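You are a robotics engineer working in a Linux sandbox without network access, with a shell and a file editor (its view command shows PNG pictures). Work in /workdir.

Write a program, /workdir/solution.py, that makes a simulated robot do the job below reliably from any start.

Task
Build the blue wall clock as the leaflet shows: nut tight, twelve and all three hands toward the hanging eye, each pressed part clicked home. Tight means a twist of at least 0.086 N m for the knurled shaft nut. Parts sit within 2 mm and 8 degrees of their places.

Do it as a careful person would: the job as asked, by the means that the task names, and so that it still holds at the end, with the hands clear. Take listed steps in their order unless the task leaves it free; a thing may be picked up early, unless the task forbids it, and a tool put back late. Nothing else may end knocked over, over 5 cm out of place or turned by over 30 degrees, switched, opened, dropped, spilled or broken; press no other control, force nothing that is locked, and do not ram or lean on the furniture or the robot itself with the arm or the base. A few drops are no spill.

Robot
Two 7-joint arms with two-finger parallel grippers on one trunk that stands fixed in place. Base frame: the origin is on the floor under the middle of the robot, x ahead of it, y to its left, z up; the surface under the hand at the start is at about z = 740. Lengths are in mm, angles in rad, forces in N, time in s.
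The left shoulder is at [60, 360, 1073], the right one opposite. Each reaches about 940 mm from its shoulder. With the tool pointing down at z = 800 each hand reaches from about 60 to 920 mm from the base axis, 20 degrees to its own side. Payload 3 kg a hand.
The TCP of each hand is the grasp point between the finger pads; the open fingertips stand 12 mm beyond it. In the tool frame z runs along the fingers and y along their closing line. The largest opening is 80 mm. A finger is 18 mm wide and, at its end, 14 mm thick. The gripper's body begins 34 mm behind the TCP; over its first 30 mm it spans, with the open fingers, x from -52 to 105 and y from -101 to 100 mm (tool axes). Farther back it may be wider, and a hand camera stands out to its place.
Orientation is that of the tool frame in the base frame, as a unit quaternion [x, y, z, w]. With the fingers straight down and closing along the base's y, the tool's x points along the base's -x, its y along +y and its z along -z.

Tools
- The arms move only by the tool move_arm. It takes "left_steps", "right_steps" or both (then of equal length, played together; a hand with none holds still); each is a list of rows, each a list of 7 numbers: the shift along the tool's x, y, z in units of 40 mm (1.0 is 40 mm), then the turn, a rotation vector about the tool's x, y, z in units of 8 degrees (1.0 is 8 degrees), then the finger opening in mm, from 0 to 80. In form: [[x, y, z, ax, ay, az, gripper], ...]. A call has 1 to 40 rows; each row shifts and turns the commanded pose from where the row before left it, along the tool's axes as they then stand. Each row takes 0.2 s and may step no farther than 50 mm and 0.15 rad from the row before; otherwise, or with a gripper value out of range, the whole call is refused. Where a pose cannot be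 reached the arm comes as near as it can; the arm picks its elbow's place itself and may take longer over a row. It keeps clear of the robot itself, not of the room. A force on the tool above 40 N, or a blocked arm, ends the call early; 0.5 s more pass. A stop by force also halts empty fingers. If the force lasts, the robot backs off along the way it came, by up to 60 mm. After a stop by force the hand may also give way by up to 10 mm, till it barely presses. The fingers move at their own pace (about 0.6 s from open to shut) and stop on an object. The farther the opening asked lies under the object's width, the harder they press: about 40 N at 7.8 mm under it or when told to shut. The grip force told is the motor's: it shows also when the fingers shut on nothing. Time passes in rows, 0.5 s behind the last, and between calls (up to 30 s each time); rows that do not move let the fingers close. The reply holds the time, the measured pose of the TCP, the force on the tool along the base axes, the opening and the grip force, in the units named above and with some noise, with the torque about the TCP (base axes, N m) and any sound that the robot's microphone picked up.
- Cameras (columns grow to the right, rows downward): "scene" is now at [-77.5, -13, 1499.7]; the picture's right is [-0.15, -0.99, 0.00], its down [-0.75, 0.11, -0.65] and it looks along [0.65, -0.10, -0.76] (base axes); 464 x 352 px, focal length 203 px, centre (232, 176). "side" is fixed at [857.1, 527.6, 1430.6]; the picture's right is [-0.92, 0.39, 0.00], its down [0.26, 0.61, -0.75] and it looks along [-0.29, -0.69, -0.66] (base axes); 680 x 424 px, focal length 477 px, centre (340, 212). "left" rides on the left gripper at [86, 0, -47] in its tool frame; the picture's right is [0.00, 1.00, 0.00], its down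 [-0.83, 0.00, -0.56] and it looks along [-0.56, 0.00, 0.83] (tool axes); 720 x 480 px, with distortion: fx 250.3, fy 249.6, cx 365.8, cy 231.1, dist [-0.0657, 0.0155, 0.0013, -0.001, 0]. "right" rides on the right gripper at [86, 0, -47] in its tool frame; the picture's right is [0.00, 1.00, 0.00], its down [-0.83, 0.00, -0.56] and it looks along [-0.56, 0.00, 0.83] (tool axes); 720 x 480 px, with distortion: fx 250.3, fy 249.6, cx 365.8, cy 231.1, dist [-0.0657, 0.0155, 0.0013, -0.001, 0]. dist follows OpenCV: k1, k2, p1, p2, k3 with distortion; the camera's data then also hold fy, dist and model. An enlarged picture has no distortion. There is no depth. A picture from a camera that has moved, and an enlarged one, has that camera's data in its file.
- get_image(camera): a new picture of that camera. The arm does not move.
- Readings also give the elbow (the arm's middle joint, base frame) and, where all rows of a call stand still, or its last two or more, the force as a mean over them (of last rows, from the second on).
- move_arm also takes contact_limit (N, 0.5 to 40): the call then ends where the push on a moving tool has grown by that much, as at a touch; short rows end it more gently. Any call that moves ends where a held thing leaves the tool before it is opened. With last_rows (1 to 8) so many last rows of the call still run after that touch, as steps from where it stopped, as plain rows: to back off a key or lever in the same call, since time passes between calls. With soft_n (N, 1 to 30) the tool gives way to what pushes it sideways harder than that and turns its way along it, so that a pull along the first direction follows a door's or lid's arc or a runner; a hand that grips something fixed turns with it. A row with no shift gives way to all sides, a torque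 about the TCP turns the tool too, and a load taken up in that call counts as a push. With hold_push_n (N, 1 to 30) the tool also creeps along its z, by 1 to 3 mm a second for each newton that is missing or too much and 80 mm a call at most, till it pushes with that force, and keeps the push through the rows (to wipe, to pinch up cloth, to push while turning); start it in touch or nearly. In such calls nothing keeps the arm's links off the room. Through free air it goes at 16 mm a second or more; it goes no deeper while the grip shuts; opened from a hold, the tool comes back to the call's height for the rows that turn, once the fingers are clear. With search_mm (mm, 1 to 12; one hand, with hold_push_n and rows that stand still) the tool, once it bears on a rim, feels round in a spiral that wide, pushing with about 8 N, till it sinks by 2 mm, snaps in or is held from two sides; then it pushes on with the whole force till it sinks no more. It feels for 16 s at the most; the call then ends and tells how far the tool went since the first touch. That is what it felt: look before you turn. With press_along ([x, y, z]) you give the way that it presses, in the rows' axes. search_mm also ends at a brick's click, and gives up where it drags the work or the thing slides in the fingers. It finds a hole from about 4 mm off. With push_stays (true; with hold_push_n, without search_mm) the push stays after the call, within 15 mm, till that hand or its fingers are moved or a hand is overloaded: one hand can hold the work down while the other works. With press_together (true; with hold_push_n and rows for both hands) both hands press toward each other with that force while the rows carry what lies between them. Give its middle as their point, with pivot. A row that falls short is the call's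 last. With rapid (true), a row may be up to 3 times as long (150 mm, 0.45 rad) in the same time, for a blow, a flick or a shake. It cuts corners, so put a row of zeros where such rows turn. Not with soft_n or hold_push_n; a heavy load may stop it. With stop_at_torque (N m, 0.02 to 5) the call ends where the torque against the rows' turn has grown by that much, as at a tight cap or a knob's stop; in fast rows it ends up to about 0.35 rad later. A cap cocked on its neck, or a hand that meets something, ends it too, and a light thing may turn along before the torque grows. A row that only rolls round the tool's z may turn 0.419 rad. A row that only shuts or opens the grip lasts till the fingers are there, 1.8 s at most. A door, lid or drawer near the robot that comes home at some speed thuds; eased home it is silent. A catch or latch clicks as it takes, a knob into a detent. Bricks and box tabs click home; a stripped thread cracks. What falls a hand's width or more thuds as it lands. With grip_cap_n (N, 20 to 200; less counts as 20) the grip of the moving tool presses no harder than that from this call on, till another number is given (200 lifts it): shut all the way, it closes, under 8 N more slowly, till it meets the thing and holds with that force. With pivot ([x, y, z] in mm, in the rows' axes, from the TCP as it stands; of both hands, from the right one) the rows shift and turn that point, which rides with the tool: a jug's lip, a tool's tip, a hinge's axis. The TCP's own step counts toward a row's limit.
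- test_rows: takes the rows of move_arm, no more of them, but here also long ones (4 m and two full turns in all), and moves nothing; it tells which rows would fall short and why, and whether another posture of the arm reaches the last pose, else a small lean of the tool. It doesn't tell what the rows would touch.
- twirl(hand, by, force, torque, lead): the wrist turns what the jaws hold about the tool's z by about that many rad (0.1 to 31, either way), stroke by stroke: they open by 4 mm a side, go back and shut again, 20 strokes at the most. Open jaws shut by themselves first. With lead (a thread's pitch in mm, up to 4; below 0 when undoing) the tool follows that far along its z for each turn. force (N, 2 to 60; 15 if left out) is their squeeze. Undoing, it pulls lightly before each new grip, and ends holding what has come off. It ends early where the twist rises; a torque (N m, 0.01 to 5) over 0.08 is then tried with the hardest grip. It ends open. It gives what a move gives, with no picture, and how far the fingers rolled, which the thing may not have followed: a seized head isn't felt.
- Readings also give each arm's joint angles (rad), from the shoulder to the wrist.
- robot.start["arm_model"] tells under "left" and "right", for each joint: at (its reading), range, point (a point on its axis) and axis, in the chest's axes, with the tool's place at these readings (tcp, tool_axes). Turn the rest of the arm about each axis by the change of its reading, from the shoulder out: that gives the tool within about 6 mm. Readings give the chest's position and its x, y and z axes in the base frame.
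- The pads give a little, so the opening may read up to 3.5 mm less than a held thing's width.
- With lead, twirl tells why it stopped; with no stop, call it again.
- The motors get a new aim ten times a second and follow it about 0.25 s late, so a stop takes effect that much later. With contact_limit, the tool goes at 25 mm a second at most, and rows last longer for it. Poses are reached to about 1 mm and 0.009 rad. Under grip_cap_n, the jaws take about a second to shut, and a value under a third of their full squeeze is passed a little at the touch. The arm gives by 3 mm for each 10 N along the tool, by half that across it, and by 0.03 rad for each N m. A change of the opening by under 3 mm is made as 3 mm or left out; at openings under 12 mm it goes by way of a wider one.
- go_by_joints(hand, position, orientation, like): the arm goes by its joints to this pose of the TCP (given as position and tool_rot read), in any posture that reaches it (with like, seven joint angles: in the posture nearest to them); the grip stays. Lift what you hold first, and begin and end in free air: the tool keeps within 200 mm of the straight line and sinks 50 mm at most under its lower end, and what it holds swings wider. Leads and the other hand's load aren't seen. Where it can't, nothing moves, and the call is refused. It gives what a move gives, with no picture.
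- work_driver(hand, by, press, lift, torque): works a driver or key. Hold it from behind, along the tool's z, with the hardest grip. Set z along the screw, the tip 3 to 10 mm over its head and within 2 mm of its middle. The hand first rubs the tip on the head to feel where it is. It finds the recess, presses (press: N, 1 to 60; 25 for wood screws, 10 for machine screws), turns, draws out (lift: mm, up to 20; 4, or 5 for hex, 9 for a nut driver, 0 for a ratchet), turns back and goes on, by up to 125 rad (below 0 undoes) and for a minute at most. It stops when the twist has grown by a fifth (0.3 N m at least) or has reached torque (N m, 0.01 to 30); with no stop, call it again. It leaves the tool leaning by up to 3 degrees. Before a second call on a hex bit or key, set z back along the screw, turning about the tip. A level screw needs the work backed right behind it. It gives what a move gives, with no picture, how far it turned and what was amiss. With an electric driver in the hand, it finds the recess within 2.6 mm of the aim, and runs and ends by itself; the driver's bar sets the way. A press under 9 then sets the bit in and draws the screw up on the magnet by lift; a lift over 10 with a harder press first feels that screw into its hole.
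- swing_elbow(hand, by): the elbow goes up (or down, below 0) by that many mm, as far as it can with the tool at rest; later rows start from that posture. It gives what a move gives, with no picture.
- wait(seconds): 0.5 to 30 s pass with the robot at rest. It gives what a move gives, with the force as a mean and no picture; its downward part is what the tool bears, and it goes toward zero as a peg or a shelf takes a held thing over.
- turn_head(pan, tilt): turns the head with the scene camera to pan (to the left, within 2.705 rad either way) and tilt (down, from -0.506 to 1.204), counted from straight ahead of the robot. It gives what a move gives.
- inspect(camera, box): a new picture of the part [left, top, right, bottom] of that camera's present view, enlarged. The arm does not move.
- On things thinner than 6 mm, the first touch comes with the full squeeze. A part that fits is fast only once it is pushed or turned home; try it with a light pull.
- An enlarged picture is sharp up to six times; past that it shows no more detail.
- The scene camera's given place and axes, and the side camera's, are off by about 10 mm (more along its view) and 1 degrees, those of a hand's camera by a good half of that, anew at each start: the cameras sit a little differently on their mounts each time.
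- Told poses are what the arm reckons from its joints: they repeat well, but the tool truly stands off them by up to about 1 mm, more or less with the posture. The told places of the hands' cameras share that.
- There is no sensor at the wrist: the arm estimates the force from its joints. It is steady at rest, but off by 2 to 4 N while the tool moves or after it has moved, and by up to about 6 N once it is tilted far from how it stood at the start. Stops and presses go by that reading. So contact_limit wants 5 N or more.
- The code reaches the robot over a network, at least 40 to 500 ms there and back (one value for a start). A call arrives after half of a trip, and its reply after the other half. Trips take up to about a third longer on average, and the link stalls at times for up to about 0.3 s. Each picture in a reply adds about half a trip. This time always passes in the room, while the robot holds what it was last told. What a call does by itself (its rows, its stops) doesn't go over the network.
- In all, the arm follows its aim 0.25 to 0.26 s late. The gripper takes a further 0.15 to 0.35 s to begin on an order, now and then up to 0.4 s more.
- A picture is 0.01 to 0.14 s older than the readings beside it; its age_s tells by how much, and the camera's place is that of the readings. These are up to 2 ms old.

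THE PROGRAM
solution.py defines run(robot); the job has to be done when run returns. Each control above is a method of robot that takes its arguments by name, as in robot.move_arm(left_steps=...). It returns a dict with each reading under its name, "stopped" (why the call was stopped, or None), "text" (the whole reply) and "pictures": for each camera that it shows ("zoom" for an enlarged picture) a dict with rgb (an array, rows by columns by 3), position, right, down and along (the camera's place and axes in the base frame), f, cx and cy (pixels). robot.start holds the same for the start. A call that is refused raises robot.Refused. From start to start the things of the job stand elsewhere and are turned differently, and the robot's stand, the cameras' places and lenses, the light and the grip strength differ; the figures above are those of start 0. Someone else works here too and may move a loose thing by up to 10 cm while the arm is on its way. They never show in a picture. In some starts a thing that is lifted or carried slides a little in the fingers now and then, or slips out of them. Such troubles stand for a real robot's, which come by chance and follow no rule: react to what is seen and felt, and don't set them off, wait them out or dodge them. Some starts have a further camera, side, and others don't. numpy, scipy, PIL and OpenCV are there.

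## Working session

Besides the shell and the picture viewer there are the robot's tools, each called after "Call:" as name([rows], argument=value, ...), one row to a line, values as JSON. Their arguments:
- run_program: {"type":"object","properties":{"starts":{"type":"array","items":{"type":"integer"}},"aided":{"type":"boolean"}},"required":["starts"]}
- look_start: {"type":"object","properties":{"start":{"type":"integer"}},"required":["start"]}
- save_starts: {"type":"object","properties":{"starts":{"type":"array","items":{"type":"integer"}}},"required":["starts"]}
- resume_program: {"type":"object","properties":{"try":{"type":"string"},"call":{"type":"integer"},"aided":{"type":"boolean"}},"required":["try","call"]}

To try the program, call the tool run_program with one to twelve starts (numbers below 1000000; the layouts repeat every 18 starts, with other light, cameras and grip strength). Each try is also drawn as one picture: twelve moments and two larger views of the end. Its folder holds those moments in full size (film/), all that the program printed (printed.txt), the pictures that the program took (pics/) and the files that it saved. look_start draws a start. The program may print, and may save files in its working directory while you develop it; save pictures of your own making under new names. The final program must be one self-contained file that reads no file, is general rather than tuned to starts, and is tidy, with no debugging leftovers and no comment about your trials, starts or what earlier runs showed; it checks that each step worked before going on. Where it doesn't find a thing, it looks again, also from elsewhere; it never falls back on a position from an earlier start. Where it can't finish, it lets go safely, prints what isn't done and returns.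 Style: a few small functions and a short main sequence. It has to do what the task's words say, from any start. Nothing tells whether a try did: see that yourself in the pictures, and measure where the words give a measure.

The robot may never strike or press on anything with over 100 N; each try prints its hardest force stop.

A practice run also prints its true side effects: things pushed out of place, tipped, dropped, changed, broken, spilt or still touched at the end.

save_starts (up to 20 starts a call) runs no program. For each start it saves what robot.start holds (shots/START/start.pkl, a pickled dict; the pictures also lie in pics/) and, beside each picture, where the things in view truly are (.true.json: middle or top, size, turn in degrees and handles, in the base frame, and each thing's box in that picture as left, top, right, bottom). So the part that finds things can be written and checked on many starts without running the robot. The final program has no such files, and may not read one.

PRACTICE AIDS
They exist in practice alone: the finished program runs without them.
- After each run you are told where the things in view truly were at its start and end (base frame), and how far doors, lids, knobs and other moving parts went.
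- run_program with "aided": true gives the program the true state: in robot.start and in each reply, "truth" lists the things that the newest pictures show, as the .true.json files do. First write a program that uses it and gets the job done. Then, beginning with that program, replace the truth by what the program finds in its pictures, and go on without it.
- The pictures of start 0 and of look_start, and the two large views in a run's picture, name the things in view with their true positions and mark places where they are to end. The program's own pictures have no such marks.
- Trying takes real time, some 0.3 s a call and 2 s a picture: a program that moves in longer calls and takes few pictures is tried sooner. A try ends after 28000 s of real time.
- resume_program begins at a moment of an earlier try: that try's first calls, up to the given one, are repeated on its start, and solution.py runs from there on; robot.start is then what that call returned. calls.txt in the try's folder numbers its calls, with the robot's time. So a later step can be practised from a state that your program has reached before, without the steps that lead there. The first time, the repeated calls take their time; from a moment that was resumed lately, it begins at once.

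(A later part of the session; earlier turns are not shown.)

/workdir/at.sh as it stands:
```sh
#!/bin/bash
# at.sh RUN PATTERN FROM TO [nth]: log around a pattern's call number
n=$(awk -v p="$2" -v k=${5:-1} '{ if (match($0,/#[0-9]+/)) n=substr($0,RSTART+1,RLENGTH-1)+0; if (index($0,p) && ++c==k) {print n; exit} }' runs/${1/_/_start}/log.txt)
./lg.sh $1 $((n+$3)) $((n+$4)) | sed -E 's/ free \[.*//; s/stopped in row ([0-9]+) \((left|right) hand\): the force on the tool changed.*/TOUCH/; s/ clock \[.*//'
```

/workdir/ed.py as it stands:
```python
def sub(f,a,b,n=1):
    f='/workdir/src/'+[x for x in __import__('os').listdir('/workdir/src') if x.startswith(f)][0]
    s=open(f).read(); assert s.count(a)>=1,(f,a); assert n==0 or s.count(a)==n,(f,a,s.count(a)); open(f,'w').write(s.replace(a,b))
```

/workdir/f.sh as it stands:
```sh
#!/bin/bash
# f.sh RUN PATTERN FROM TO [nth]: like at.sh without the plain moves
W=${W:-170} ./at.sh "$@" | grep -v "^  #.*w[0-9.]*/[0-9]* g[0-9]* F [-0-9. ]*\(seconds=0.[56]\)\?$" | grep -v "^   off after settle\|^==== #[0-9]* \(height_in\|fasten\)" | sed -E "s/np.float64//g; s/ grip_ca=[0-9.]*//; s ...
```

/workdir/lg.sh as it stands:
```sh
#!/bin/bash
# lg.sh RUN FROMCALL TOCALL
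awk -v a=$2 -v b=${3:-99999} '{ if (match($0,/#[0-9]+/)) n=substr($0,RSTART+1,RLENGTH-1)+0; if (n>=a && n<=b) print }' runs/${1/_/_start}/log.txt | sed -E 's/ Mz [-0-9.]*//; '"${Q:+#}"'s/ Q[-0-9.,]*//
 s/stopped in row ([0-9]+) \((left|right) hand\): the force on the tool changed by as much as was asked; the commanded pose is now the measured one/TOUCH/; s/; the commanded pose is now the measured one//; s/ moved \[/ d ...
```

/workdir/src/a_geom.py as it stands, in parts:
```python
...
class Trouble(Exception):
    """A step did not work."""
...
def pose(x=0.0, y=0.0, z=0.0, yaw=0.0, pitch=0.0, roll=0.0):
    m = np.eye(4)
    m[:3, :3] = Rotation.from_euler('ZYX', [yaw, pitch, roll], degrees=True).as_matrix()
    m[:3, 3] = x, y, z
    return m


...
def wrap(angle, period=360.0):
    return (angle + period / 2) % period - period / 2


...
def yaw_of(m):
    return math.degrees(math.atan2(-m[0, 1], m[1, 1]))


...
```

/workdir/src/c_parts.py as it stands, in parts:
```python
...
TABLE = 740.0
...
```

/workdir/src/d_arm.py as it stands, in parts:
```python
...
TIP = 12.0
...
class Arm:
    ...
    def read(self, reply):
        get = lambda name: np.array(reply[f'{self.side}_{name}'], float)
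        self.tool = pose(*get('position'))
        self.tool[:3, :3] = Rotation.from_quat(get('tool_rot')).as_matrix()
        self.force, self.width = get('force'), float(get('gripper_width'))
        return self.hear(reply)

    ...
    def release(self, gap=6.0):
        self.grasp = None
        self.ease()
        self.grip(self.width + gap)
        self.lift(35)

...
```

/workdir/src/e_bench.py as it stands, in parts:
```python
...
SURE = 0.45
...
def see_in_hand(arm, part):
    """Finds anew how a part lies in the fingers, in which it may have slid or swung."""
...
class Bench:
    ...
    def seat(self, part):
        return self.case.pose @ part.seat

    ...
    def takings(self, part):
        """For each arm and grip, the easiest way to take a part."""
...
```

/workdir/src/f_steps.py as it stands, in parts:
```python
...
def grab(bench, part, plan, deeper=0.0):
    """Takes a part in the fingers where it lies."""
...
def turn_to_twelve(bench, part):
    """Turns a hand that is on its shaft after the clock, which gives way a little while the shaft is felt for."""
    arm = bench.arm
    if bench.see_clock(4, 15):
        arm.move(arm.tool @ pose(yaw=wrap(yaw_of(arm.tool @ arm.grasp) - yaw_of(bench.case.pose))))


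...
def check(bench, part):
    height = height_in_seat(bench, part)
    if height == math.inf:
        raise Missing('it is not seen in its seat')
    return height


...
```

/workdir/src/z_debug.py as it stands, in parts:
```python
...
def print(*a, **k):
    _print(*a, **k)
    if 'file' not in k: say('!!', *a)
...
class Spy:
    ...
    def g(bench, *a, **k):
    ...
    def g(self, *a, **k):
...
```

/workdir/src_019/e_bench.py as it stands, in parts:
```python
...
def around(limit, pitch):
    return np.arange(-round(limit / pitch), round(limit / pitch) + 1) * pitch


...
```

```bash
cd /workdir; W=190 ./f.sh 025_305 "build_in sweep" 0 95
```

```text
see#701 height_in_seat long hand [735.1 109.18 778.34 | -90.6] q0.91 d[0.08 0.75 -2.09 | -1.1]
   check z -0.89
   sounds long hand ['snap']
==== #701 build_in sweep hand
see#703 see_clock dial [734.34 109.45 766.9 | -89.4] q0.78 d[-0.2 -0.01 0.17 | 0.0]
==== #703 grab sweep hand
see#705 sight_up sweep hand [563.7 -157.65 761.88 | -87.0] q0.97 d[0.35 0.87 0.34 | -0.4]
see#707 sight_up sweep hand [564.05 -157.85 760.63 | -87.0] q0.94 d[0.21 0.34 -1.25 | 0.0]
  #711 l [563.5 -158.3 771.0 | 3.0] w24.2/24 g0 F -0.5 1.2 3.2 contact=8
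  #712 l [563.5 -158.5 771.4 | 3.0] w7.5/0 g29 F 0.3 0.0 3.6
   grabbed [563.87 -157.82 760.81 | -86.9] cost 60 left
hand#714 sweep hand [0.42 0.66 -10.59 | -89.9] q0.0 was [0.42 0.66 -10.59 | -89.9]
==== #715 insert sweep hand
see#717 see_clock dial [734.75 109.91 766.82 | -89.4] q0.66 d[-0.46 0.42 -0.08 | 0.0]
hand#718 sweep hand [0.42 0.66 -10.59 | -89.9] q0.04 was [0.42 0.66 -10.59 | -89.9]
  #722 l [732.7 108.7 792.8 | -0.3 -0.5 0.0] w7.5/0 g29 F 4.3 -3.4 9.8 hold_pu=8 search_=3 | the left tool went since the first touch: [-1.5, 0.1, -0.5]
   off after stay [0.26 -1.19 -1.52 | -0.8 -0.0 0.6]
see#723 see_clock dial [734.56 108.72 766.95 | -87.9] q0.39 d[0.92 0.15 -0.09 | 1.6]
  #728 l [733.3 108.7 791.5 | 2.9 -0.7 -0.1] w7.5/0 g29 F -0.9 -0.5 21.7  | heard: snap
   off after press [-0.67 -0.71 -2.73 | 0.8 -0.1 0.8]
see#735 see_clock dial [734.34 109.48 765.52 | -87.9] q0.74 d[-0.77 -0.19 -1.43 | -0.1]
see#736 height_in_seat sweep hand [735.28 109.26 782.06 | -79.7] q0.73 d[0.26 0.93 -1.36 | 8.2]
see#738 see_clock dial [734.04 109.21 765.79 | -88.0] q0.75 d[0.26 -0.31 0.27 | -0.0]
see#739 height_in_seat sweep hand [733.75 109.1 783.41 | -80.3] q0.8 d[0.1 -0.29 -0.28 | 7.6]
   check z inf
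!! sweep hand: it is not seen in its seat
==== #739 recover sweep hand
see#745 see_clock dial [733.8 109.64 765.34 | -88.0] q0.76 d[-0.43 -0.23 -0.45 | 0.0]
likely#747 sweep hand r130 [(0.62, 743, 106), (0.41, 776, 112)]
see#748 seek sweep hand [734.69 108.68 780.06 | -80.4 0.4 -3.6] q0.91 d[-3.87 -8.59 20.06 | -0.4 0.4 -3.6]
see#749 seek sweep hand [793.0 110.55 736.22 | 61.2 -76.6 38.9] q0.49 d[-4.59 -15.62 -23.78 | -38.8 -76.6 38.9]
likely#750 sweep hand r330 [(0.44, 742, 106), (0.28, 778, 112), (0.19, 1048, 74)]
see#751 seek sweep hand [739.56 107.81 770.26 | -79.8 -7.9 -2.6] q0.84 d[-1.99 -2.96 10.26 | 0.2 -7.9 -2.6]
see#753 sight_up sweep hand [734.05 109.91 784.32 | -80.7 2.1 -4.5] q0.95 d[-1.08 -5.69 14.1 | -0.4 10.0 -2.0]
see#755 sight_up sweep hand [734.01 109.9 784.09 | -81.6 -1.5 -6.1] q0.95 d[0.02 -0.03 -0.23 | -1.3 -3.6 -1.6]
see#756 see_clock dial [734.52 108.78 765.12 | -87.9] q0.71 d[0.88 0.69 -0.23 | 0.0]
see#757 height_in_seat sweep hand [733.86 109.78 783.92 | -73.9] q0.67 d[-1.02 -0.62 0.9 | 14.1]
see#759 see_clock dial [734.45 109.71 765.6 | -88.0] q0.77 d[-0.93 -0.04 0.48 | -0.0]
see#760 height_in_seat sweep hand [734.03 109.7 784.11 | -79.0] q0.78 d[0.0 -0.42 0.61 | 9.0]
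   check z inf
!! sweep hand: it is not seen in its seat
==== #760 recover sweep hand
see#766 see_clock dial [734.15 109.43 765.83 | -88.0] q0.76 d[0.27 -0.31 0.23 | -0.0]
likely#768 sweep hand r130 [(0.63, 744, 106), (0.4, 773, 111)]
see#769 seek sweep hand [741.64 107.49 765.87 | -79.7 -10.8 -0.2] q0.78 d[-1.23 -3.19 5.87 | 0.3 -10.8 -0.2]
see#770 seek sweep hand [796.22 111.33 737.26 | 99.2 -80.9 0.4] q0.47 d[-4.36 -21.8 -22.74 | -0.8 -80.9 0.4]
see#772 sight_up sweep hand [734.72 110.14 785.91 | -80.8 -4.5 -7.8] q0.97 d[-0.01 -6.4 20.39 | -1.0 6.4 -7.8]
see#774 sight_up sweep hand [734.31 108.46 782.98 | -80.2 -3.6 -6.4] q0.61 d[1.36 -0.25 -3.11 | 0.6 0.7 1.4]
see#775 see_clock dial [734.54 108.89 765.43 | -88.1] q0.72 d[0.55 0.37 -0.39 | -0.1]
see#776 height_in_seat sweep hand [734.1 109.97 784.24 | -73.4] q0.41 d[-1.09 -0.4 0.91 | 14.7]
see#778 see_clock dial [734.6 109.73 765.75 | -88.0] q0.77 d[-0.83 0.09 0.31 | 0.2]
see#779 height_in_seat sweep hand [734.15 109.68 784.49 | -78.9] q0.78 d[0.03 -0.46 0.84 | 9.0]
   check z inf
!! sweep hand: it is not seen in its seat
==== #779 recover sweep hand
see#785 see_clock dial [734.02 109.57 765.73 | -88.0] q0.75 d[0.14 -0.59 -0.02 | -0.0]
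likely#787 sweep hand r130 [(0.65, 745, 107), (0.41, 774, 112)]
see#788 seek sweep hand [736.29 108.93 776.75 | -79.8 -7.8 -2.6] q0.88 d[-3.03 -8.5 16.75 | 0.2 -7.8 -2.6]
see#789 seek sweep hand [785.65 109.62 735.95 | 50.8 -73.3 48.9] q0.46 d[-4.75 -10.8 -24.05 | -49.2 -73.3 48.9]
likely#790 sweep hand r330 [(0.38, 740, 106), (0.26, 779, 113), (0.17, 1050, 76)]
see#791 seek sweep hand [733.81 109.42 781.75 | -80.3 -3.6 -5.2] q0.94 d[-4.06 -5.75 21.75 | -0.3 -3.6 -5.2]
see#792 seek sweep hand [778.23 115.1 772.1 | 43.6 -78.2 55.4] q0.49 d[1.33 0.74 12.1 | -56.4 -78.2 55.4]
likely#794 sweep hand r130 []
likely#795 sweep hand r330 [(0.4, 746, 107), (0.29, 784, 115)]
see#796 seek sweep hand [734.46 109.04 780.88 | -80.3 -4.6 -5.3] q0.95 d[-3.23 -11.85 20.88 | -0.3 -4.6 -5.3]
```

```bash
cd /workdir; W=190 ./at.sh 025_307 "build_in sweep" 8 32
```

```text
  #582 r [437.5 -248.7 772.1 | -3.6] w24.0/24 g0 F 1.1 0.2 3.7 contact=8
  #583 r [437.5 -248.7 771.7 | -3.6] w7.5/0 g42 F 0.8 0.5 3.1 grip_ca=200.0
  #584 r [437.6 -248.7 771.7 | -3.6] w7.5/0 g42 F 1.0 0.5 3.0
   grabbed [436.92 -249.23 761.53 | -93.6] cost 50 right
hand#585 sweep hand [-0.69 -0.55 -10.17 | -90.0] q0.02 was [-0.69 -0.55 -10.17 | -90.0]
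  #586 r [437.5 -248.9 780.2 | -3.6] w7.5/0 g42 F 2.1 0.7 1.9
==== #586 insert sweep hand
  #587 r [626.2 9.4 805.3 | 7.1] w7.5/0 g42 F 2.3 0.6 1.6
see#588 see_clock dial [626.62 8.75 765.78 | -82.9] q0.64 d[-0.04 0.54 -0.09 | 0.0]
hand#589 sweep hand [-0.69 -0.55 -10.17 | -90.0] q0.09 was [-0.69 -0.55 -10.17 | -90.0]
  #590 r [627.4 9.0 798.2 | 7.6] w7.5/0 g42 F 3.0 0.6 2.4
  #591 r [627.2 9.1 798.1 | 7.5] w7.5/0 g42 F 2.8 0.6 2.4
   off after settle [0.23 0.39 5.22 | 0.3]
  #592 r [626.7 8.4 792.7 | 7.5] w7.5/0 g42 F 2.2 0.1 3.0 hold_pu=8 search_=3 | the right tool went since the first touch: [-0.6, -0.4, -1.3] | heard: snap | stopped in row 5 (right hand): i
   off after stay [0.86 -0.2 -0.18 | 0.3]
see#593 see_clock dial [626.29 8.12 765.93 | -82.9] q0.63 d[0.53 0.06 -0.08 | 0.0]
  #594 r [626.7 8.4 792.7 | 7.5] w7.5/0 g42 F 2.3 0.0 2.6
   off after press [0.33 -0.26 -0.1 | 0.3]
  #595 r [626.7 8.4 792.7 | 7.5] w7.5/0 g42 F 2.3 -0.1 2.4
  #596 r [626.8 8.4 792.7 | 7.2] w13.5/14 g0 F 2.4 0.7 2.6
  #597 r [626.3 8.6 827.8 | 7.2] w13.5/14 g0 F 0.9 -0.7 1.3
==== #597 fasten sweep hand
==== #597 height_in_seat sweep hand
see#598 see_clock dial [625.84 8.12 765.9 | -82.9] q0.76 d[-0.05 -0.44 -0.03 | -0.0]
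see#599 height_in_seat sweep hand [625.03 8.21 782.85 | -78.6] q0.94 d[-0.19 -0.8 -0.95 | 4.2]
   check z 0.25
   sounds sweep hand ['snap']
==== #599 build_in bezel
==== #599 grab bezel
  #600 r [670.8 -260.1 869.1 | -59.5] w20.6/20 g0 F 0.2 0.1 1.6
see#601 sight_up bezel [648.65 -226.63 740.02 | 120.2] q0.94 d[1.81 0.96 1.02 | 0.0]
  #602 r [609.1 -158.0 778.8 | -59.9] w20.6/20 g0 F -2.0 0.9 2.4
see#603 sight_up bezel [648.69 -226.39 741.62 | 119.9] q0.51 d[0.19 -0.16 1.54 | -0.3]
  #604 r [609.5 -159.2 769.6 | -59.9] w20.6/20 g0 F -1.1 -0.5 2.5
  #605 r [609.4 -159.4 756.2 | -59.9] w20.6/20 g0 F -0.1 -0.5 2.1 contact=8
  #606 r [609.5 -159.5 756.4 | -59.9] w7.5/0 g42 F -0.4 -0.9 2.4 grip_ca=200.0
```

```bash
cd /workdir; grep -n "====\|!!" runs/025_start305/log.txt | awk -F'#' '$2+0>790 || /!!/' | cut -c1-90 | tail -42; for s in 300 301 302 303 304 305 306 307 308 309 310 311; do echo $s $(grep "^hand#.*sweep" runs/025_start$s/log.txt | sed -E 's/.*\| ([-0-9.]+) .*\] (q[0-9.]+) was.*/\1 \2/' | sed -E 's/hand#[0-9]* sweep hand//' | cut -c1-60) / $(grep "height_in_seat sweep" runs/025_start$s/log.txt | grep ^see | head -1| sed -E 's/.*moved .*\| ([-0-9.]+).*/\1/'); done
```

```text
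581:!! stud at 3: it has not clicked
758:!! short hand: it has left the fingers
822:!! long hand: it has left the fingers
923:!! sweep hand: it is not seen in its seat
949:!! sweep hand: it is not seen in its seat
973:!! sweep hand: it is not seen in its seat
1015:==== #819 draw_out sweep hand clock [734.02 109.57 740.03 | -88.0 0.0 -0.0]
1036:==== #839 fasten sweep hand clock [733.95 109.11 740.21 | -88.0 0.0 -0.0]
1037:==== #839 height_in_seat sweep hand clock [733.95 109.11 740.21 | -88.0 0.0 -0.0]
1044:!! sweep hand: it is not seen in its seat
1045:==== #844 recover sweep hand clock [734.56 110.01 740.25 | -88.0 0.0 -0.0]
1060:==== #858 fasten sweep hand clock [733.98 109.22 740.23 | -88.0 0.0 -0.0]
1061:==== #858 height_in_seat sweep hand clock [733.98 109.22 740.23 | -88.0 0.0 -0.0]
1068:!! sweep hand: it is not seen in its seat
1069:==== #863 recover sweep hand clock [734.53 109.75 740.38 | -88.0 0.0 -0.0]
1084:==== #877 fasten sweep hand clock [734.09 109.30 740.02 | -88.0 0.0 -0.0]
1085:==== #877 height_in_seat sweep hand clock [734.09 109.30 740.02 | -88.0 0.0 -0.0]
1092:!! sweep hand: it is not seen in its seat
1093:==== #882 recover sweep hand clock [734.58 109.61 740.07 | -88.0 0.0 -0.0]
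1107:==== #895 fasten sweep hand clock [734.10 109.39 739.98 | -88.0 0.0 -0.0]
1108:==== #895 height_in_seat sweep hand clock [734.10 109.39 739.98 | -88.0 0.0 -0.0]
1115:!! sweep hand: it is not seen in its seat
1116:==== #900 recover sweep hand clock [734.48 109.58 739.98 | -88.0 0.0 -0.0]
1150:==== #933 draw_out sweep hand clock [733.87 109.31 739.90 | -88.0 0.0 -0.0]
1170:==== #952 fasten sweep hand clock [728.64 110.12 740.13 | -88.6 0.0 -0.0]
1171:==== #952 height_in_seat sweep hand clock [728.64 110.12 740.13 | -88.6 0.0 -0.0]
1178:!! sweep hand: it is not seen in its seat
1179:==== #957 recover sweep hand clock [729.14 110.21 740.14 | -88.6 0.0 -0.0]
1215:==== #992 draw_out sweep hand clock [728.43 109.95 739.88 | -88.6 0.0 -0.0]
1247:==== #1022 fasten sweep hand clock [728.92 110.08 740.06 | -88.6 0.0 -0.0]
1248:==== #1022 height_in_seat sweep hand clock [728.92 110.08 740.06 | -88.6 0.0 -0.0]
1253:==== #1024 build_in bezel clock [729.28 110.28 739.68 | -88.6 0.0 -0.0]
1255:==== #1025 grab bezel clock [729.28 110.28 739.68 | -88.6 0.0 -0.0]
1269:==== #1037 insert bezel clock [729.28 110.28 739.68 | -88.6 0.0 -0.0]
1283:==== #1048 fasten bezel clock [729.68 110.27 740.37 | -88.6 0.0 -0.0]
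1284:==== #1048 height_in_seat bezel clock [729.68 110.27 740.37 | -88.6 0.0 -0.0]
1290:==== #1052 push_home bezel clock [730.49 111.04 740.08 | -88.6 0.0 -0.0]
1315:==== #1074 height_in_seat bezel clock [729.33 110.46 739.91 | -88.6 0.0 -0.0]
1320:!! The clock is built.
300 -89.8 q0.73 -89.7 q0.83 / 0.9
301 -89.7 q0.77 -89.7 q0.82 / -0.3
302 -89.5 q0.63 -89.4 q0.79 / 0.7
303 -89.4 q0.74 -89.4 q0.78 / -0.2
304 89.2 q0.76 89.4 q0.83 / 0.2
305 -89.9 q0.00 -89.9 q0.04 / 8.2
306 -89.7 q0.71 -89.8 q0.80 / -0.5
307 -90.0 q0.02 -90.0 q0.09 / 4.2
308 89.8 q0.77 89.8 q0.90 / -0.5
309 -89.9 q0.76 -89.9 q0.78 / -0.1
310 -90.0 q0.73 -89.9 q0.85 / 0.1
311 -89.4 q0.71 -89.4 q0.79 / -0.1
```

```bash
cd /workdir; python3 - <<'EOF'
import re
for s in range(300,312):
    L=open(f'/workdir/runs/025_start{s}/log.txt').read().split('\n')
    a=[i for i,l in enumerate(L) if 'screw_down' in l][-1]; b=[i for i,l in enumerate(L) if i>a and l.startswith('====')][0]
    rows=[l for l in L[a:b] if 'hold_pu' in l]
    mz=[float(re.search(r'Mz (\S+)',l)[1]) for l in rows]; z=[float(re.search(r'\[\S+ \S+ (\S+)',l)[1]) for l in rows]
    yaw=[float(re.search(r'\| (\S+)',l)[1]) for l in L[a:b] if l.startswith('see#')]
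    print(s,len(rows),'Mz',mz[-7:],'z',[round(v-z[0],1) for v in z[-4:]],'clock',yaw[-3:], re.search(r' g(\d+)',rows[-1])[1], [l for l in L[b:b+6] if 'check z' in l])
EOF
```

```text
300 38 Mz [0.08, 0.09, 0.11, -0.03, 0.08, 0.29, 0.26] z [-0.5, 0.6, 0.3, -1.6] clock [-76.1, -76.6, -78.0] 47 ['   check z 1.29']
301 38 Mz [0.06, -0.02, -0.13, -0.04, -0.06, 0.24, 0.22] z [-0.1, 1.3, 1.0, -1.5] clock [-97.9, -98.3, -98.3] 38 ['   check z 1.70']
302 38 Mz [0.24, 0.15, 0.21, 0.2, 0.26, 0.33, 0.36] z [-0.3, 0.2, -0.3, -2.6] clock [-79.3, -79.5, -79.7] 33 ['   check z 1.53']
303 38 Mz [0.11, -0.04, 0.09, -0.07, 0.06, -0.1, 0.11] z [-0.5, 0.3, -0.1, -2.4] clock [-88.5, -88.8, -88.9] 45 ['   check z 1.59']
304 38 Mz [-0.21, 0.12, 0.01, 0.02, 0.04, 0.1, 0.18] z [-0.4, 0.4, -0.1, -2.0] clock [92.9, 92.7, 84.6] 39 ['   check z 1.43']
305 38 Mz [0.1, 0.08, 0.12, 0.03, 0.14, 0.22, 0.21] z [0.2, 0.5, 0.2, -2.0] clock [-88.6, -88.9, -88.9] 29 ['   check z 1.47']
306 38 Mz [-0.01, -0.03, -0.04, -0.01, 0.02, 0.28, 0.01] z [-0.2, 0.5, 0.3, -2.2] clock [-103.9, -104.1, -104.3] 47 ['   check z 1.40']
307 38 Mz [-0.17, -0.07, -0.08, -0.19, -0.18, 0.07, 0.01] z [0.4, 0.8, 0.5, -1.4] clock [-82.9, -83.2, -83.4] 43 ['   check z 1.31']
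308 38 Mz [0.17, 0.19, 0.13, 0.18, 0.11, 0.27, 0.25] z [-1.3, 0.5, 0.5, -2.2] clock [85.7, 85.6, 85.4] 47 ['   check z 1.68']
309 38 Mz [0.13, 0.03, 0.06, 0.1, 0.08, 0.24, 0.37] z [0.3, 1.3, 0.9, -2.0] clock [-93.8, -94.1, -94.2] 31 ['   check z 1.31']
310 38 Mz [0.1, -0.01, 0.09, 0.19, 0.07, 0.13, -0.05] z [-0.6, 0.7, 0.5, -2.0] clock [-87.7, -88.0, -90.8] 42 ['   check z 1.58']
311 38 Mz [-0.02, -0.23, -0.24, -0.2, -0.38, 0.08, 0.06] z [-0.2, 0.2, 0.0, -2.2] clock [-90.1, -90.4, -90.7] 48 ['   check z 1.40']
```

```bash
cd /workdir; grep -h "sounds stud" runs/025_start*/log.txt | sed -E 's/.*at [0-9]+ //' | sort | uniq -c; grep -h "sounds \(bez\|mov\|bat\|short\|long\|sweep\)" runs/025_start*/log.txt | sort | uniq -c; W=150 ./at.sh 025_302 "has not clicked" -34 26 | grep -v "^see#\|height_in_seat"
```

```text
      9 ['snap', 'pop']
     39 ['snap']
     12    sounds battery ['snap']
      3    sounds bezel ['snap', 'snap']
      9    sounds bezel ['snap']
     12    sounds long hand ['snap']
     12    sounds movement ['snap']
      1    sounds short hand ['snap', 'snap']
     11    sounds short hand ['snap']
      1    sounds sweep hand ['snap', 'snap']
     11    sounds sweep hand ['snap']
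  #465 l [672.0 136.3 807.1 | 10.1] w9.3/0 g33 F -2.1 -0.1 -0.3
hand#467 stud at 6 [-4.41 -0.08 -9.3 | 90.0] q0.96 was [-4.45 -0.04 -9.29 | 90.0]
  #468 l [672.5 135.0 785.6 | 10.0] w9.3/0 g33 F -2.3 0.0 0.1
  #469 l [672.5 134.8 785.8 | 10.0] w9.2/0 g33 F -2.3 -0.1 0.3
  #470 l [672.7 135.7 786.9 | 10.1] w9.2/0 g33 F -1.9 -0.7 0.1
  #471 l [672.5 135.7 785.5 | 10.0] w9.2/0 g33 F -1.6 -0.5 0.2
   off after settle [0.15 -0.27 7.27 | -0.2]
  #472 l [672.4 135.5 782.1 | 10.0] w9.2/0 g33 F -1.2 -0.1 1.0 contact=6 | TOUCH
   off after lower [-0.03 -0.13 3.87 | -0.2]
  #473 l [670.5 134.6 778.8 | 9.5] w9.6/0 g33 F 4.7 -1.8 7.6 hold_pu=8 search_=3 | the left tool went since the first touch: [-2.2, -0.8, -3.3]
   off after stay [-0.59 1.84 0.54 | -0.6]
  #474 l [670.3 134.7 778.8 | 9.5] w9.6/0 g32 F 3.9 -1.7 8.3
  #475 l [670.1 135.1 778.9 | 10.0] w9.6/0 g32 F 3.2 -2.1 5.5
  #476 l [669.6 135.3 778.8 | 10.0] w9.6/0 g32 F 2.0 -1.3 3.0
  #477 l [668.7 136.0 778.0 | 10.0] w15.6/16 g0 F -0.6 0.6 0.7
  #478 l [668.6 136.4 812.6 | 10.0] w15.6/16 g0 F -0.8 -0.2 -0.7
==== #478 fasten stud at 6
  #481 l [758.7 153.3 880.1 | 10.0] w15.6/16 g0 F -2.1 0.2 0.2
   check z 1.53
==== #483 push_home stud at 6
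  #484 l [758.7 154.2 879.1 | 11.5] w0.0/0 g26 F -2.5 -0.2 0.8
  #486 l [669.8 134.5 808.3 | 11.9 -0.6 -0.2] w0.0/0 g26 F -1.0 0.7 1.0
  #487 l [670.2 134.6 798.6 | 11.9] w0.0/0 g26 F -1.4 -0.4 0.6
  #488 l [669.6 135.8 796.6 | 11.9] w0.0/0 g26 F -1.5 -1.0 1.1
  #489 l [671.0 134.6 796.7 | 11.9] w0.0/0 g26 F -1.9 -1.0 0.6
  #490 l [671.3 134.5 785.0 | 11.9] w0.0/0 g26 F -1.0 -1.0 2.2 contact=6 | TOUCH
   tips after lower [-0.84 -5.53 4.49 | -89.7]
  #491 l [670.8 134.9 784.9 | 11.9 -0.5 -0.3] w0.0/0 g26 F -0.4 -1.8 4.6
  #492 l [670.9 134.6 784.7 | 11.9 -0.5 -0.3] w0.0/0 g25 F -1.4 -0.4 10.1
  #493 l [671.2 134.2 784.6 | 12.1 -0.6 -0.4] w0.0/0 g26 F -0.9 -0.4 13.8
  #494 l [670.4 134.4 782.9 | 12.1 -0.6 -0.4] w0.0/0 g25 F -3.2 -0.2 15.6  | heard: snap, pop
   tips after press [-0.81 -4.67 2.39 | -89.5 -0.6 -0.4]
  #495 l [670.5 134.3 782.9 | 12.1 -0.6 -0.4] w0.0/0 g25 F -2.9 -0.3 15.5
  #496 l [669.7 134.4 783.3 | 12.1 -0.6 -0.4] w0.0/0 g26 F 0.7 -1.4 7.4
  #497 l [669.3 134.4 783.4 | 11.9 -0.5 -0.3] w0.0/0 g26 F 0.8 -0.8 4.2
  #498 l [668.2 134.4 783.7 | 12.0] w0.0/0 g26 F -0.6 -1.0 2.8
  #499 l [668.9 134.5 819.1 | 11.9 -0.5 -0.3] w0.0/0 g26 F -1.5 -0.5 -1.1
!! stud at 6: it has not clicked
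==== #499 recover stud at 6
  #500 l [668.8 134.5 818.7 | 12.0] w0.0/0 g25 F -1.3 -0.6 -1.0 seconds=0.6
  #501 l [668.8 134.5 818.8 | 12.0] w0.0/0 g26 F -1.4 -0.6 -0.9
  #502 l [668.8 134.4 818.8 | 12.0] w6.0/6 g0 F -1.5 -0.5 -0.9
  #503 l [668.8 134.6 853.4 | 11.9 -0.5 -0.3] w6.0/6 g0 F -0.9 0.0 -0.1
==== #503 fasten stud at 6
  #506 l [758.1 153.9 880.6 | 12.0] w6.0/6 g0 F -1.2 0.1 0.4
   check z 0.95
==== #508 push_home stud at 6
  #509 l [758.0 153.9 880.6 | 11.5] w0.0/0 g26 F -0.9 0.2 0.2
  #511 l [670.7 135.4 808.9 | 11.5] w0.0/0 g25 F -1.0 -0.8 1.1
  #512 l [670.1 136.0 799.5 | 11.5] w0.0/0 g26 F -2.4 -0.3 0.9
  #513 l [670.6 134.9 798.4 | 11.5] w0.0/0 g25 F -2.0 0.1 0.5
  #514 l [669.3 134.8 797.6 | 11.5] w0.0/0 g26 F -1.5 -0.3 0.5
  #515 l [669.2 135.0 783.8 | 11.5] w0.0/0 g26 F -2.8 0.2 3.7 contact=6
   tips after lower [-0.15 -3.74 2.18 | -90.1]
  #516 l [668.9 134.6 783.1 | 11.5] w0.0/0 g26 F -3.3 -0.3 7.2
  #517 l [668.9 134.6 783.0 | 11.5 -0.5 -0.3] w0.0/0 g26 F -2.3 -0.1 9.8
  #518 l [668.9 134.7 783.0 | 11.5 -0.7 -0.3] w0.0/0 g26 F -1.0 0.3 13.1
  #519 l [669.0 134.6 782.9 | 11.5 -0.6 -0.4] w0.0/0 g25 F -3.9 1.5 19.5
  #520 l [669.0 134.6 782.9 | 11.5 -0.8 -0.4] w0.0/0 g25 F -3.1 1.7 22.5
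  #521 l [668.9 134.6 782.9 | 11.5 -0.9 -0.7] w0.0/0 g26 F -1.6 0.6 25.3
  #522 l [669.0 134.6 782.8 | 11.5 -0.9 -0.7] w0.0/0 g26 F -3.0 1.2 29.3
  #523 l [669.0 134.6 782.8 | 11.5 -1.0 -0.6] w0.0/0 g26 F -3.1 2.0 34.9
  #524 l [670.1 134.4 783.2 | 11.5 -1.2 -0.8] w0.0/0 g0 F -2.4 0.5 6.1  | stopped in row 3 (left hand): the force on the tool passed its limit at 43 N
   tips after press [-1.04 -4.68 1.58 | -90.1 -1.2 -0.8]
  #525 l [670.0 134.4 783.2 | 11.5 -1.2 -0.8] w0.0/0 g0 F -2.3 0.8 6.0
```

```bash
cd /workdir; grep -h "sounds bezel" -B32 runs/025_start302/log.txt | grep -i "heard\|====\|check"
```

```text
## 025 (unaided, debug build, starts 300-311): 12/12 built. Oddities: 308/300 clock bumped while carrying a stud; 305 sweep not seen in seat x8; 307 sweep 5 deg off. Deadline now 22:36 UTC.
==== #678 height_in_seat bezel clock [718.84 144.46 741.48 | -76.0 0.0 -0.0]
   check z 1.15
==== #682 push_home bezel clock [717.97 144.51 740.67 | -75.9 0.0 -0.0]
  #696 t951.6 l [719.50 143.80 800.90 | 13.9 -0.5 0.1] w60.0/60 g0 F -2.6 1.1 23.0 Mz 0.28 Q0.3,0.8,0.0,1.6,-0.0,0.7,0.6  | heard: snap, snap
==== #701 height_in_seat bezel clock [718.54 144.33 741.01 | -75.9 0.0 -0.0]
   check z 0.50
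```

```bash
cd /workdir; python3 - <<'EOF'
import re
for s in range(300,312):
    L=open(f'/workdir/runs/025_start{s}/log.txt').read().split('\n')
    a=[i for i,l in enumerate(L) if 'insert bezel' in l][-1]
    out=[]
    for l in L[a:]:
        if 'check z' in l: out.append(l.strip())
        elif 'push_home' in l: out.append('PUSH')
        elif l.startswith('  #') and out and 'PUSH' in out or 'heard' in l:
            m=re.search(r'\[\S+ \S+ (\S+) .* F \S+ \S+ (\S+)',l)
            if m and (float(m[2])>5 or 'heard' in l or 'limit' in l): out.append(f"{float(m[1])%100:.1f}/{float(m[2]):.0f}"+('*'*l.count('snap'))+('!' if 'limit' in l else ''))
    print(s,' '.join(out))
EOF
```

```text
300 check z 1.67 PUSH 2.9/10 2.8/13 2.7/16 2.6/19 2.3/22 1.5/26* 0.7/26 0.6/29 0.6/30 0.8/15 0.9/7 check z 0.43
301 check z 1.65 PUSH 1.8/9 1.8/11 1.7/14 1.7/18 1.7/23 1.5/25 0.8/26* 0.8/29 0.8/29 0.9/15 0.8/8 check z 0.26
302 check z 1.15 PUSH 3.2/8 3.1/11 2.8/14 2.7/17 2.7/20 0.9/23** 0.9/23 1.0/10 1.0/7 check z 0.50
303 check z 1.09 PUSH 3.9/10 4.0/13 3.9/16 3.8/19 2.8/22* 1.4/24 1.4/28 1.4/32 1.4/32 1.5/14 1.7/8 check z 0.33
304 check z 1.79 PUSH 1.6/5 1.5/12 1.4/16 1.4/20 1.3/24 0.4/27* 0.4/32 0.1/6! 0.2/6 check z 0.17
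305 check z 1.39 PUSH 1.9/11 1.9/13 1.8/16 1.7/19 0.9/21* 0.9/26 0.8/30 0.8/32 0.8/32 1.0/16 1.1/7 1.0/6 check z 0.23
306 check z 1.12 PUSH 3.1/9 3.0/12 2.9/16 2.6/19 1.8/22* 1.3/24 0.8/27 0.7/30 0.7/30 0.9/16 0.8/8 check z 0.08
307 check z 1.60 PUSH 2.0/8 1.9/12 1.9/17 1.8/20 1.7/23 1.7/26 0.9/29* 0.9/33 0.9/7! 0.9/8 check z 0.19
308 check z 0.96 PUSH 5.0/6 4.9/10 4.5/13 3.6/15* 3.6/20 2.7/22* 2.7/22 2.8/11 3.0/6 check z 0.70
309 check z 2.02 PUSH 3.5/11 3.4/14 1.7/14** 1.3/15 1.3/7 check z 0.22
310 check z 1.40 PUSH 2.4/10 2.3/13 2.3/16 2.2/20 1.8/22 1.3/27* 1.3/30 1.3/33 1.2/33 1.4/16 1.4/10 1.5/6 check z 0.14
311 check z 1.46 PUSH 2.2/8 2.1/11 2.1/14 2.0/17 1.1/21* 1.0/24 1.0/27 1.0/30 1.0/30 1.1/16 1.0/8 check z -0.35
```

```bash
cd /workdir; cat > /tmp/e3.py <<'EOF'
from ed import sub
sub('d_',"for _ in range(9):","for _ in range(15):")
sub('f_',"clear = TABLE + 54 + max(TIP, arm.grasp[2, 3])","clear = TABLE + 61 + arm.grasp[2, 3]")
sub('e_','''        start, within = (arm.grasp, (0, 1, 5))''','''        swings += [pose(yaw=turn) for turn in around(16, 2) if part.tight]
        start, within = (arm.grasp, (0, 1, 5))''')
sub('f_','''def height_in_seat(bench, part):''','''def askew(bench, part, m):
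    """By how much a part at a pose is turned from its seat."""
    return wrap(yaw_of(m) - yaw_of(bench.seat(part)), part.period or 1)


def set_right(bench, part):
    """Takes a hand that sits on its shaft by the hub once more and turns it to twelve."""
    plan = min(bench.takings(part), key=cost_of)
    grab(bench, part, plan)
    see_in_hand(plan.arm, part)
    turn_to_twelve(bench, part)
    plan.arm.release()


def height_in_seat(bench, part):''')
sub('f_','''        turn = wrap(yaw_of(m) - yaw_of(seat), part.period or 1)
        if agree > SURE + (-0.1 if part.clicks else 0.1) and math.hypot(x, y) < 2.5 and abs(turn) < 6:''','''        placed_right = math.hypot(x, y) < 2.5 and (part.tight or abs(askew(bench, part, m)) < 6)
        if placed_right and agree > SURE + (-0.1 if part.clicks else 0.1):''')
sub('f_','''            check(bench, part)
    elif height_in_seat''','''            check(bench, part)
        if part.tight and abs(askew(bench, part, part.pose)) > 4:
            set_right(bench, part)
            check(bench, part)
            if abs(askew(bench, part, part.pose)) > 5:
                raise Trouble('it does not point to twelve')
    elif height_in_seat''')
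sub('f_',"[:2, 3]) < 3 and part is not bench.dial","[:2, 3]) < 3 + 7 * part.home and part is not bench.dial")
EOF
python3 /tmp/e3.py; grep -n "def turn_to_twelve" -A6 src/f_steps.py; grep -n "def see_in_hand" -A18 src/e_bench.py; grep -h "turn_to_twelve\|see_clock dial" runs/025_start*/log.txt | awk '{for(i=1;i<=NF;i++) if($i ~ /^q0/) print substr($i,1,4)}' | sort | uniq -c
```

```text
164:def turn_to_twelve(bench, part):
165-    """Turns a hand that is on its shaft after the clock, which gives way a little while the shaft is felt for."""
166-    arm = bench.arm
167-    if bench.see_clock(4, 15):
168-        arm.move(arm.tool @ pose(yaw=wrap(yaw_of(arm.tool @ arm.grasp) - yaw_of(bench.case.pose))))
169-
170-
30:def see_in_hand(arm, part):
31-    """Finds anew how a part lies in the fingers, in which it may have slid or swung."""
32-    view = View(arm.look(carry(arm.tool @ arm.grasp, part.outline), 8), np.eye(4), arm.mount, arm.width)
33-    small = part.size < 20
34-    slack = 0.1 if small else 1.5, 2, 1.5, part.size / 25, part.size / 25, 2 if part.period else 0
35-    grasp, agree = fit([(view, part.edges)], arm.grasp, slack, 1.5)
36-    if agree < SURE + 0.2:
37-        hinge = pose(*arm.grasp[:3, 3] * small)
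38-        swings = [inv(arm.grasp) @ hinge @ pose(pitch=swing, roll=sag) @ inv(hinge) @ arm.grasp
39-                  for swing in around(15, 3 if part.size < 60 else 1.5) for sag in around(3 * (part.size > 60), 1.5)]
40-        swings += [pose(yaw=turn) for turn in around(16, 2) if part.tight]
41-        start, within = (arm.grasp, (0, 1, 5)) if small else (pose(z=5) @ arm.grasp, (4, 1, 10))
42-        slid, better = locate([(view, part.edges)], start, within, slack, swings)
43-        if better > max(SURE, agree) + 0.15:
44-            grasp, agree = slid, better
45-    if agree > SURE - 0.1:
46-        arm.grasp = grasp
47-
48-
      1 q0.0
      4 q0.1
     10 q0.2
      4 q0.3
      4 q0.4
     16 q0.5
    100 q0.6
    185 q0.7
    178 q0.8
    446 q0.9
```

```bash
cd /workdir; for s in 300 301 302 303 304 305 306 307 308 309 310 311; do awk -v s=$s '/^====/{st=$3" "$4" "$5" "$6} /see_clock dial/ && / q0\.[0-4]/{print s, st, $0}' runs/025_start$s/log.txt | sed -E 's/ see_clock dial \[[^]]*\]//' | cut -c1-120; done
```

```text
300 insert stud at 9 see#541 q0.12 moved [0.41 -1.33 0.46 | -0.4 -0.0 0.0] 1.4s
300 insert long hand clock see#622 q0.46 moved [0.95 1.07 0.25 | 1.5 0.0 0.0] 2.7s
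300 height_in_seat bezel clock [605.14 see#686 q0.24 moved [-3.85 -1.17 0.18 | -3.0 0.0 -0.0] 1.4s
301 height_in_seat bezel clock [736.10 see#663 q0.24 moved [-4.55 1.70 0.27 | -6.3 0.0 0.0] 1.6s
302 insert sweep hand clock see#650 q0.43 moved [0.87 2.99 -0.02 | 2.0 -0.0 -0.0] 3.0s
302 height_in_seat bezel clock [718.84 see#679 q0.27 moved [3.14 -1.18 0.37 | 4.5 -0.0 -0.0] 1.6s
303 height_in_seat bezel clock [616.42 see#691 q0.30 moved [0.08 1.24 0.08 | 0.7 0.0 0.0] 1.6s
304 insert long hand clock see#579 q0.49 moved [0.74 0.68 -0.01 | 1.8 0.0 0.0] 2.2s
304 height_in_seat bezel clock [575.93 see#636 q0.23 moved [-3.78 2.72 -0.49 | -1.8 -0.0 0.0] 1.5s
305 insert sweep hand clock see#723 q0.39 moved [0.92 0.15 -0.09 | 1.6 0.0 0.0] 4.9s
305 height_in_seat bezel clock [729.68 see#1049 q0.34 moved [-0.77 -1.66 -0.13 | -0.0 -0.0 0.0] 1.7s
306 height_in_seat bezel clock [700.94 see#702 q0.33 moved [-3.58 -0.13 0.70 | -4.4 0.0 0.0] 2.0s
307 height_in_seat bezel clock [625.89 see#620 q0.26 moved [-3.50 0.02 0.69 | 4.2 0.0 -0.0] 1.8s
308 insert stud at 12 see#402 q0.12 moved [0.57 -0.90 0.13 | -0.4 0.0 0.0] 1.9s
308 insert stud at 6 see#520 q0.07 moved [1.18 -0.60 0.06 | -0.3 0.0 0.0] 3.5s
308 insert stud at 6 see#525 q0.14 moved [-3.04 -8.78 -0.49 | 3.6 0.0 0.0] 2.2s
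308 insert stud at 9 see#573 q0.13 moved [1.00 0.80 -0.09 | -0.9 -0.0 0.0] 2.2s
308 insert stud at 9 see#578 q0.20 moved [4.06 -8.08 0.29 | 0.5 -0.0 -0.0] 2.1s
308 insert sweep hand clock see#681 q0.42 moved [2.98 2.84 0.17 | 1.3 0.0 -0.0] 4.1s
308 height_in_seat bezel clock [773.44 see#714 q0.25 moved [-3.43 -1.39 0.15 | -3.5 -0.0 0.0] 2.0s
309 height_in_seat bezel clock [559.78 see#668 q0.22 moved [-4.28 -0.07 -0.11 | -4.2 -0.0 0.0] 1.6s
310 height_in_seat bezel clock [625.92 see#710 q0.27 moved [-4.19 -0.61 0.54 | 4.6 -0.0 -0.0] 1.4s
311 height_in_seat bezel clock [714.32 see#620 q0.24 moved [2.02 0.72 0.59 | -6.0 -0.0 0.0] 1.4s
```

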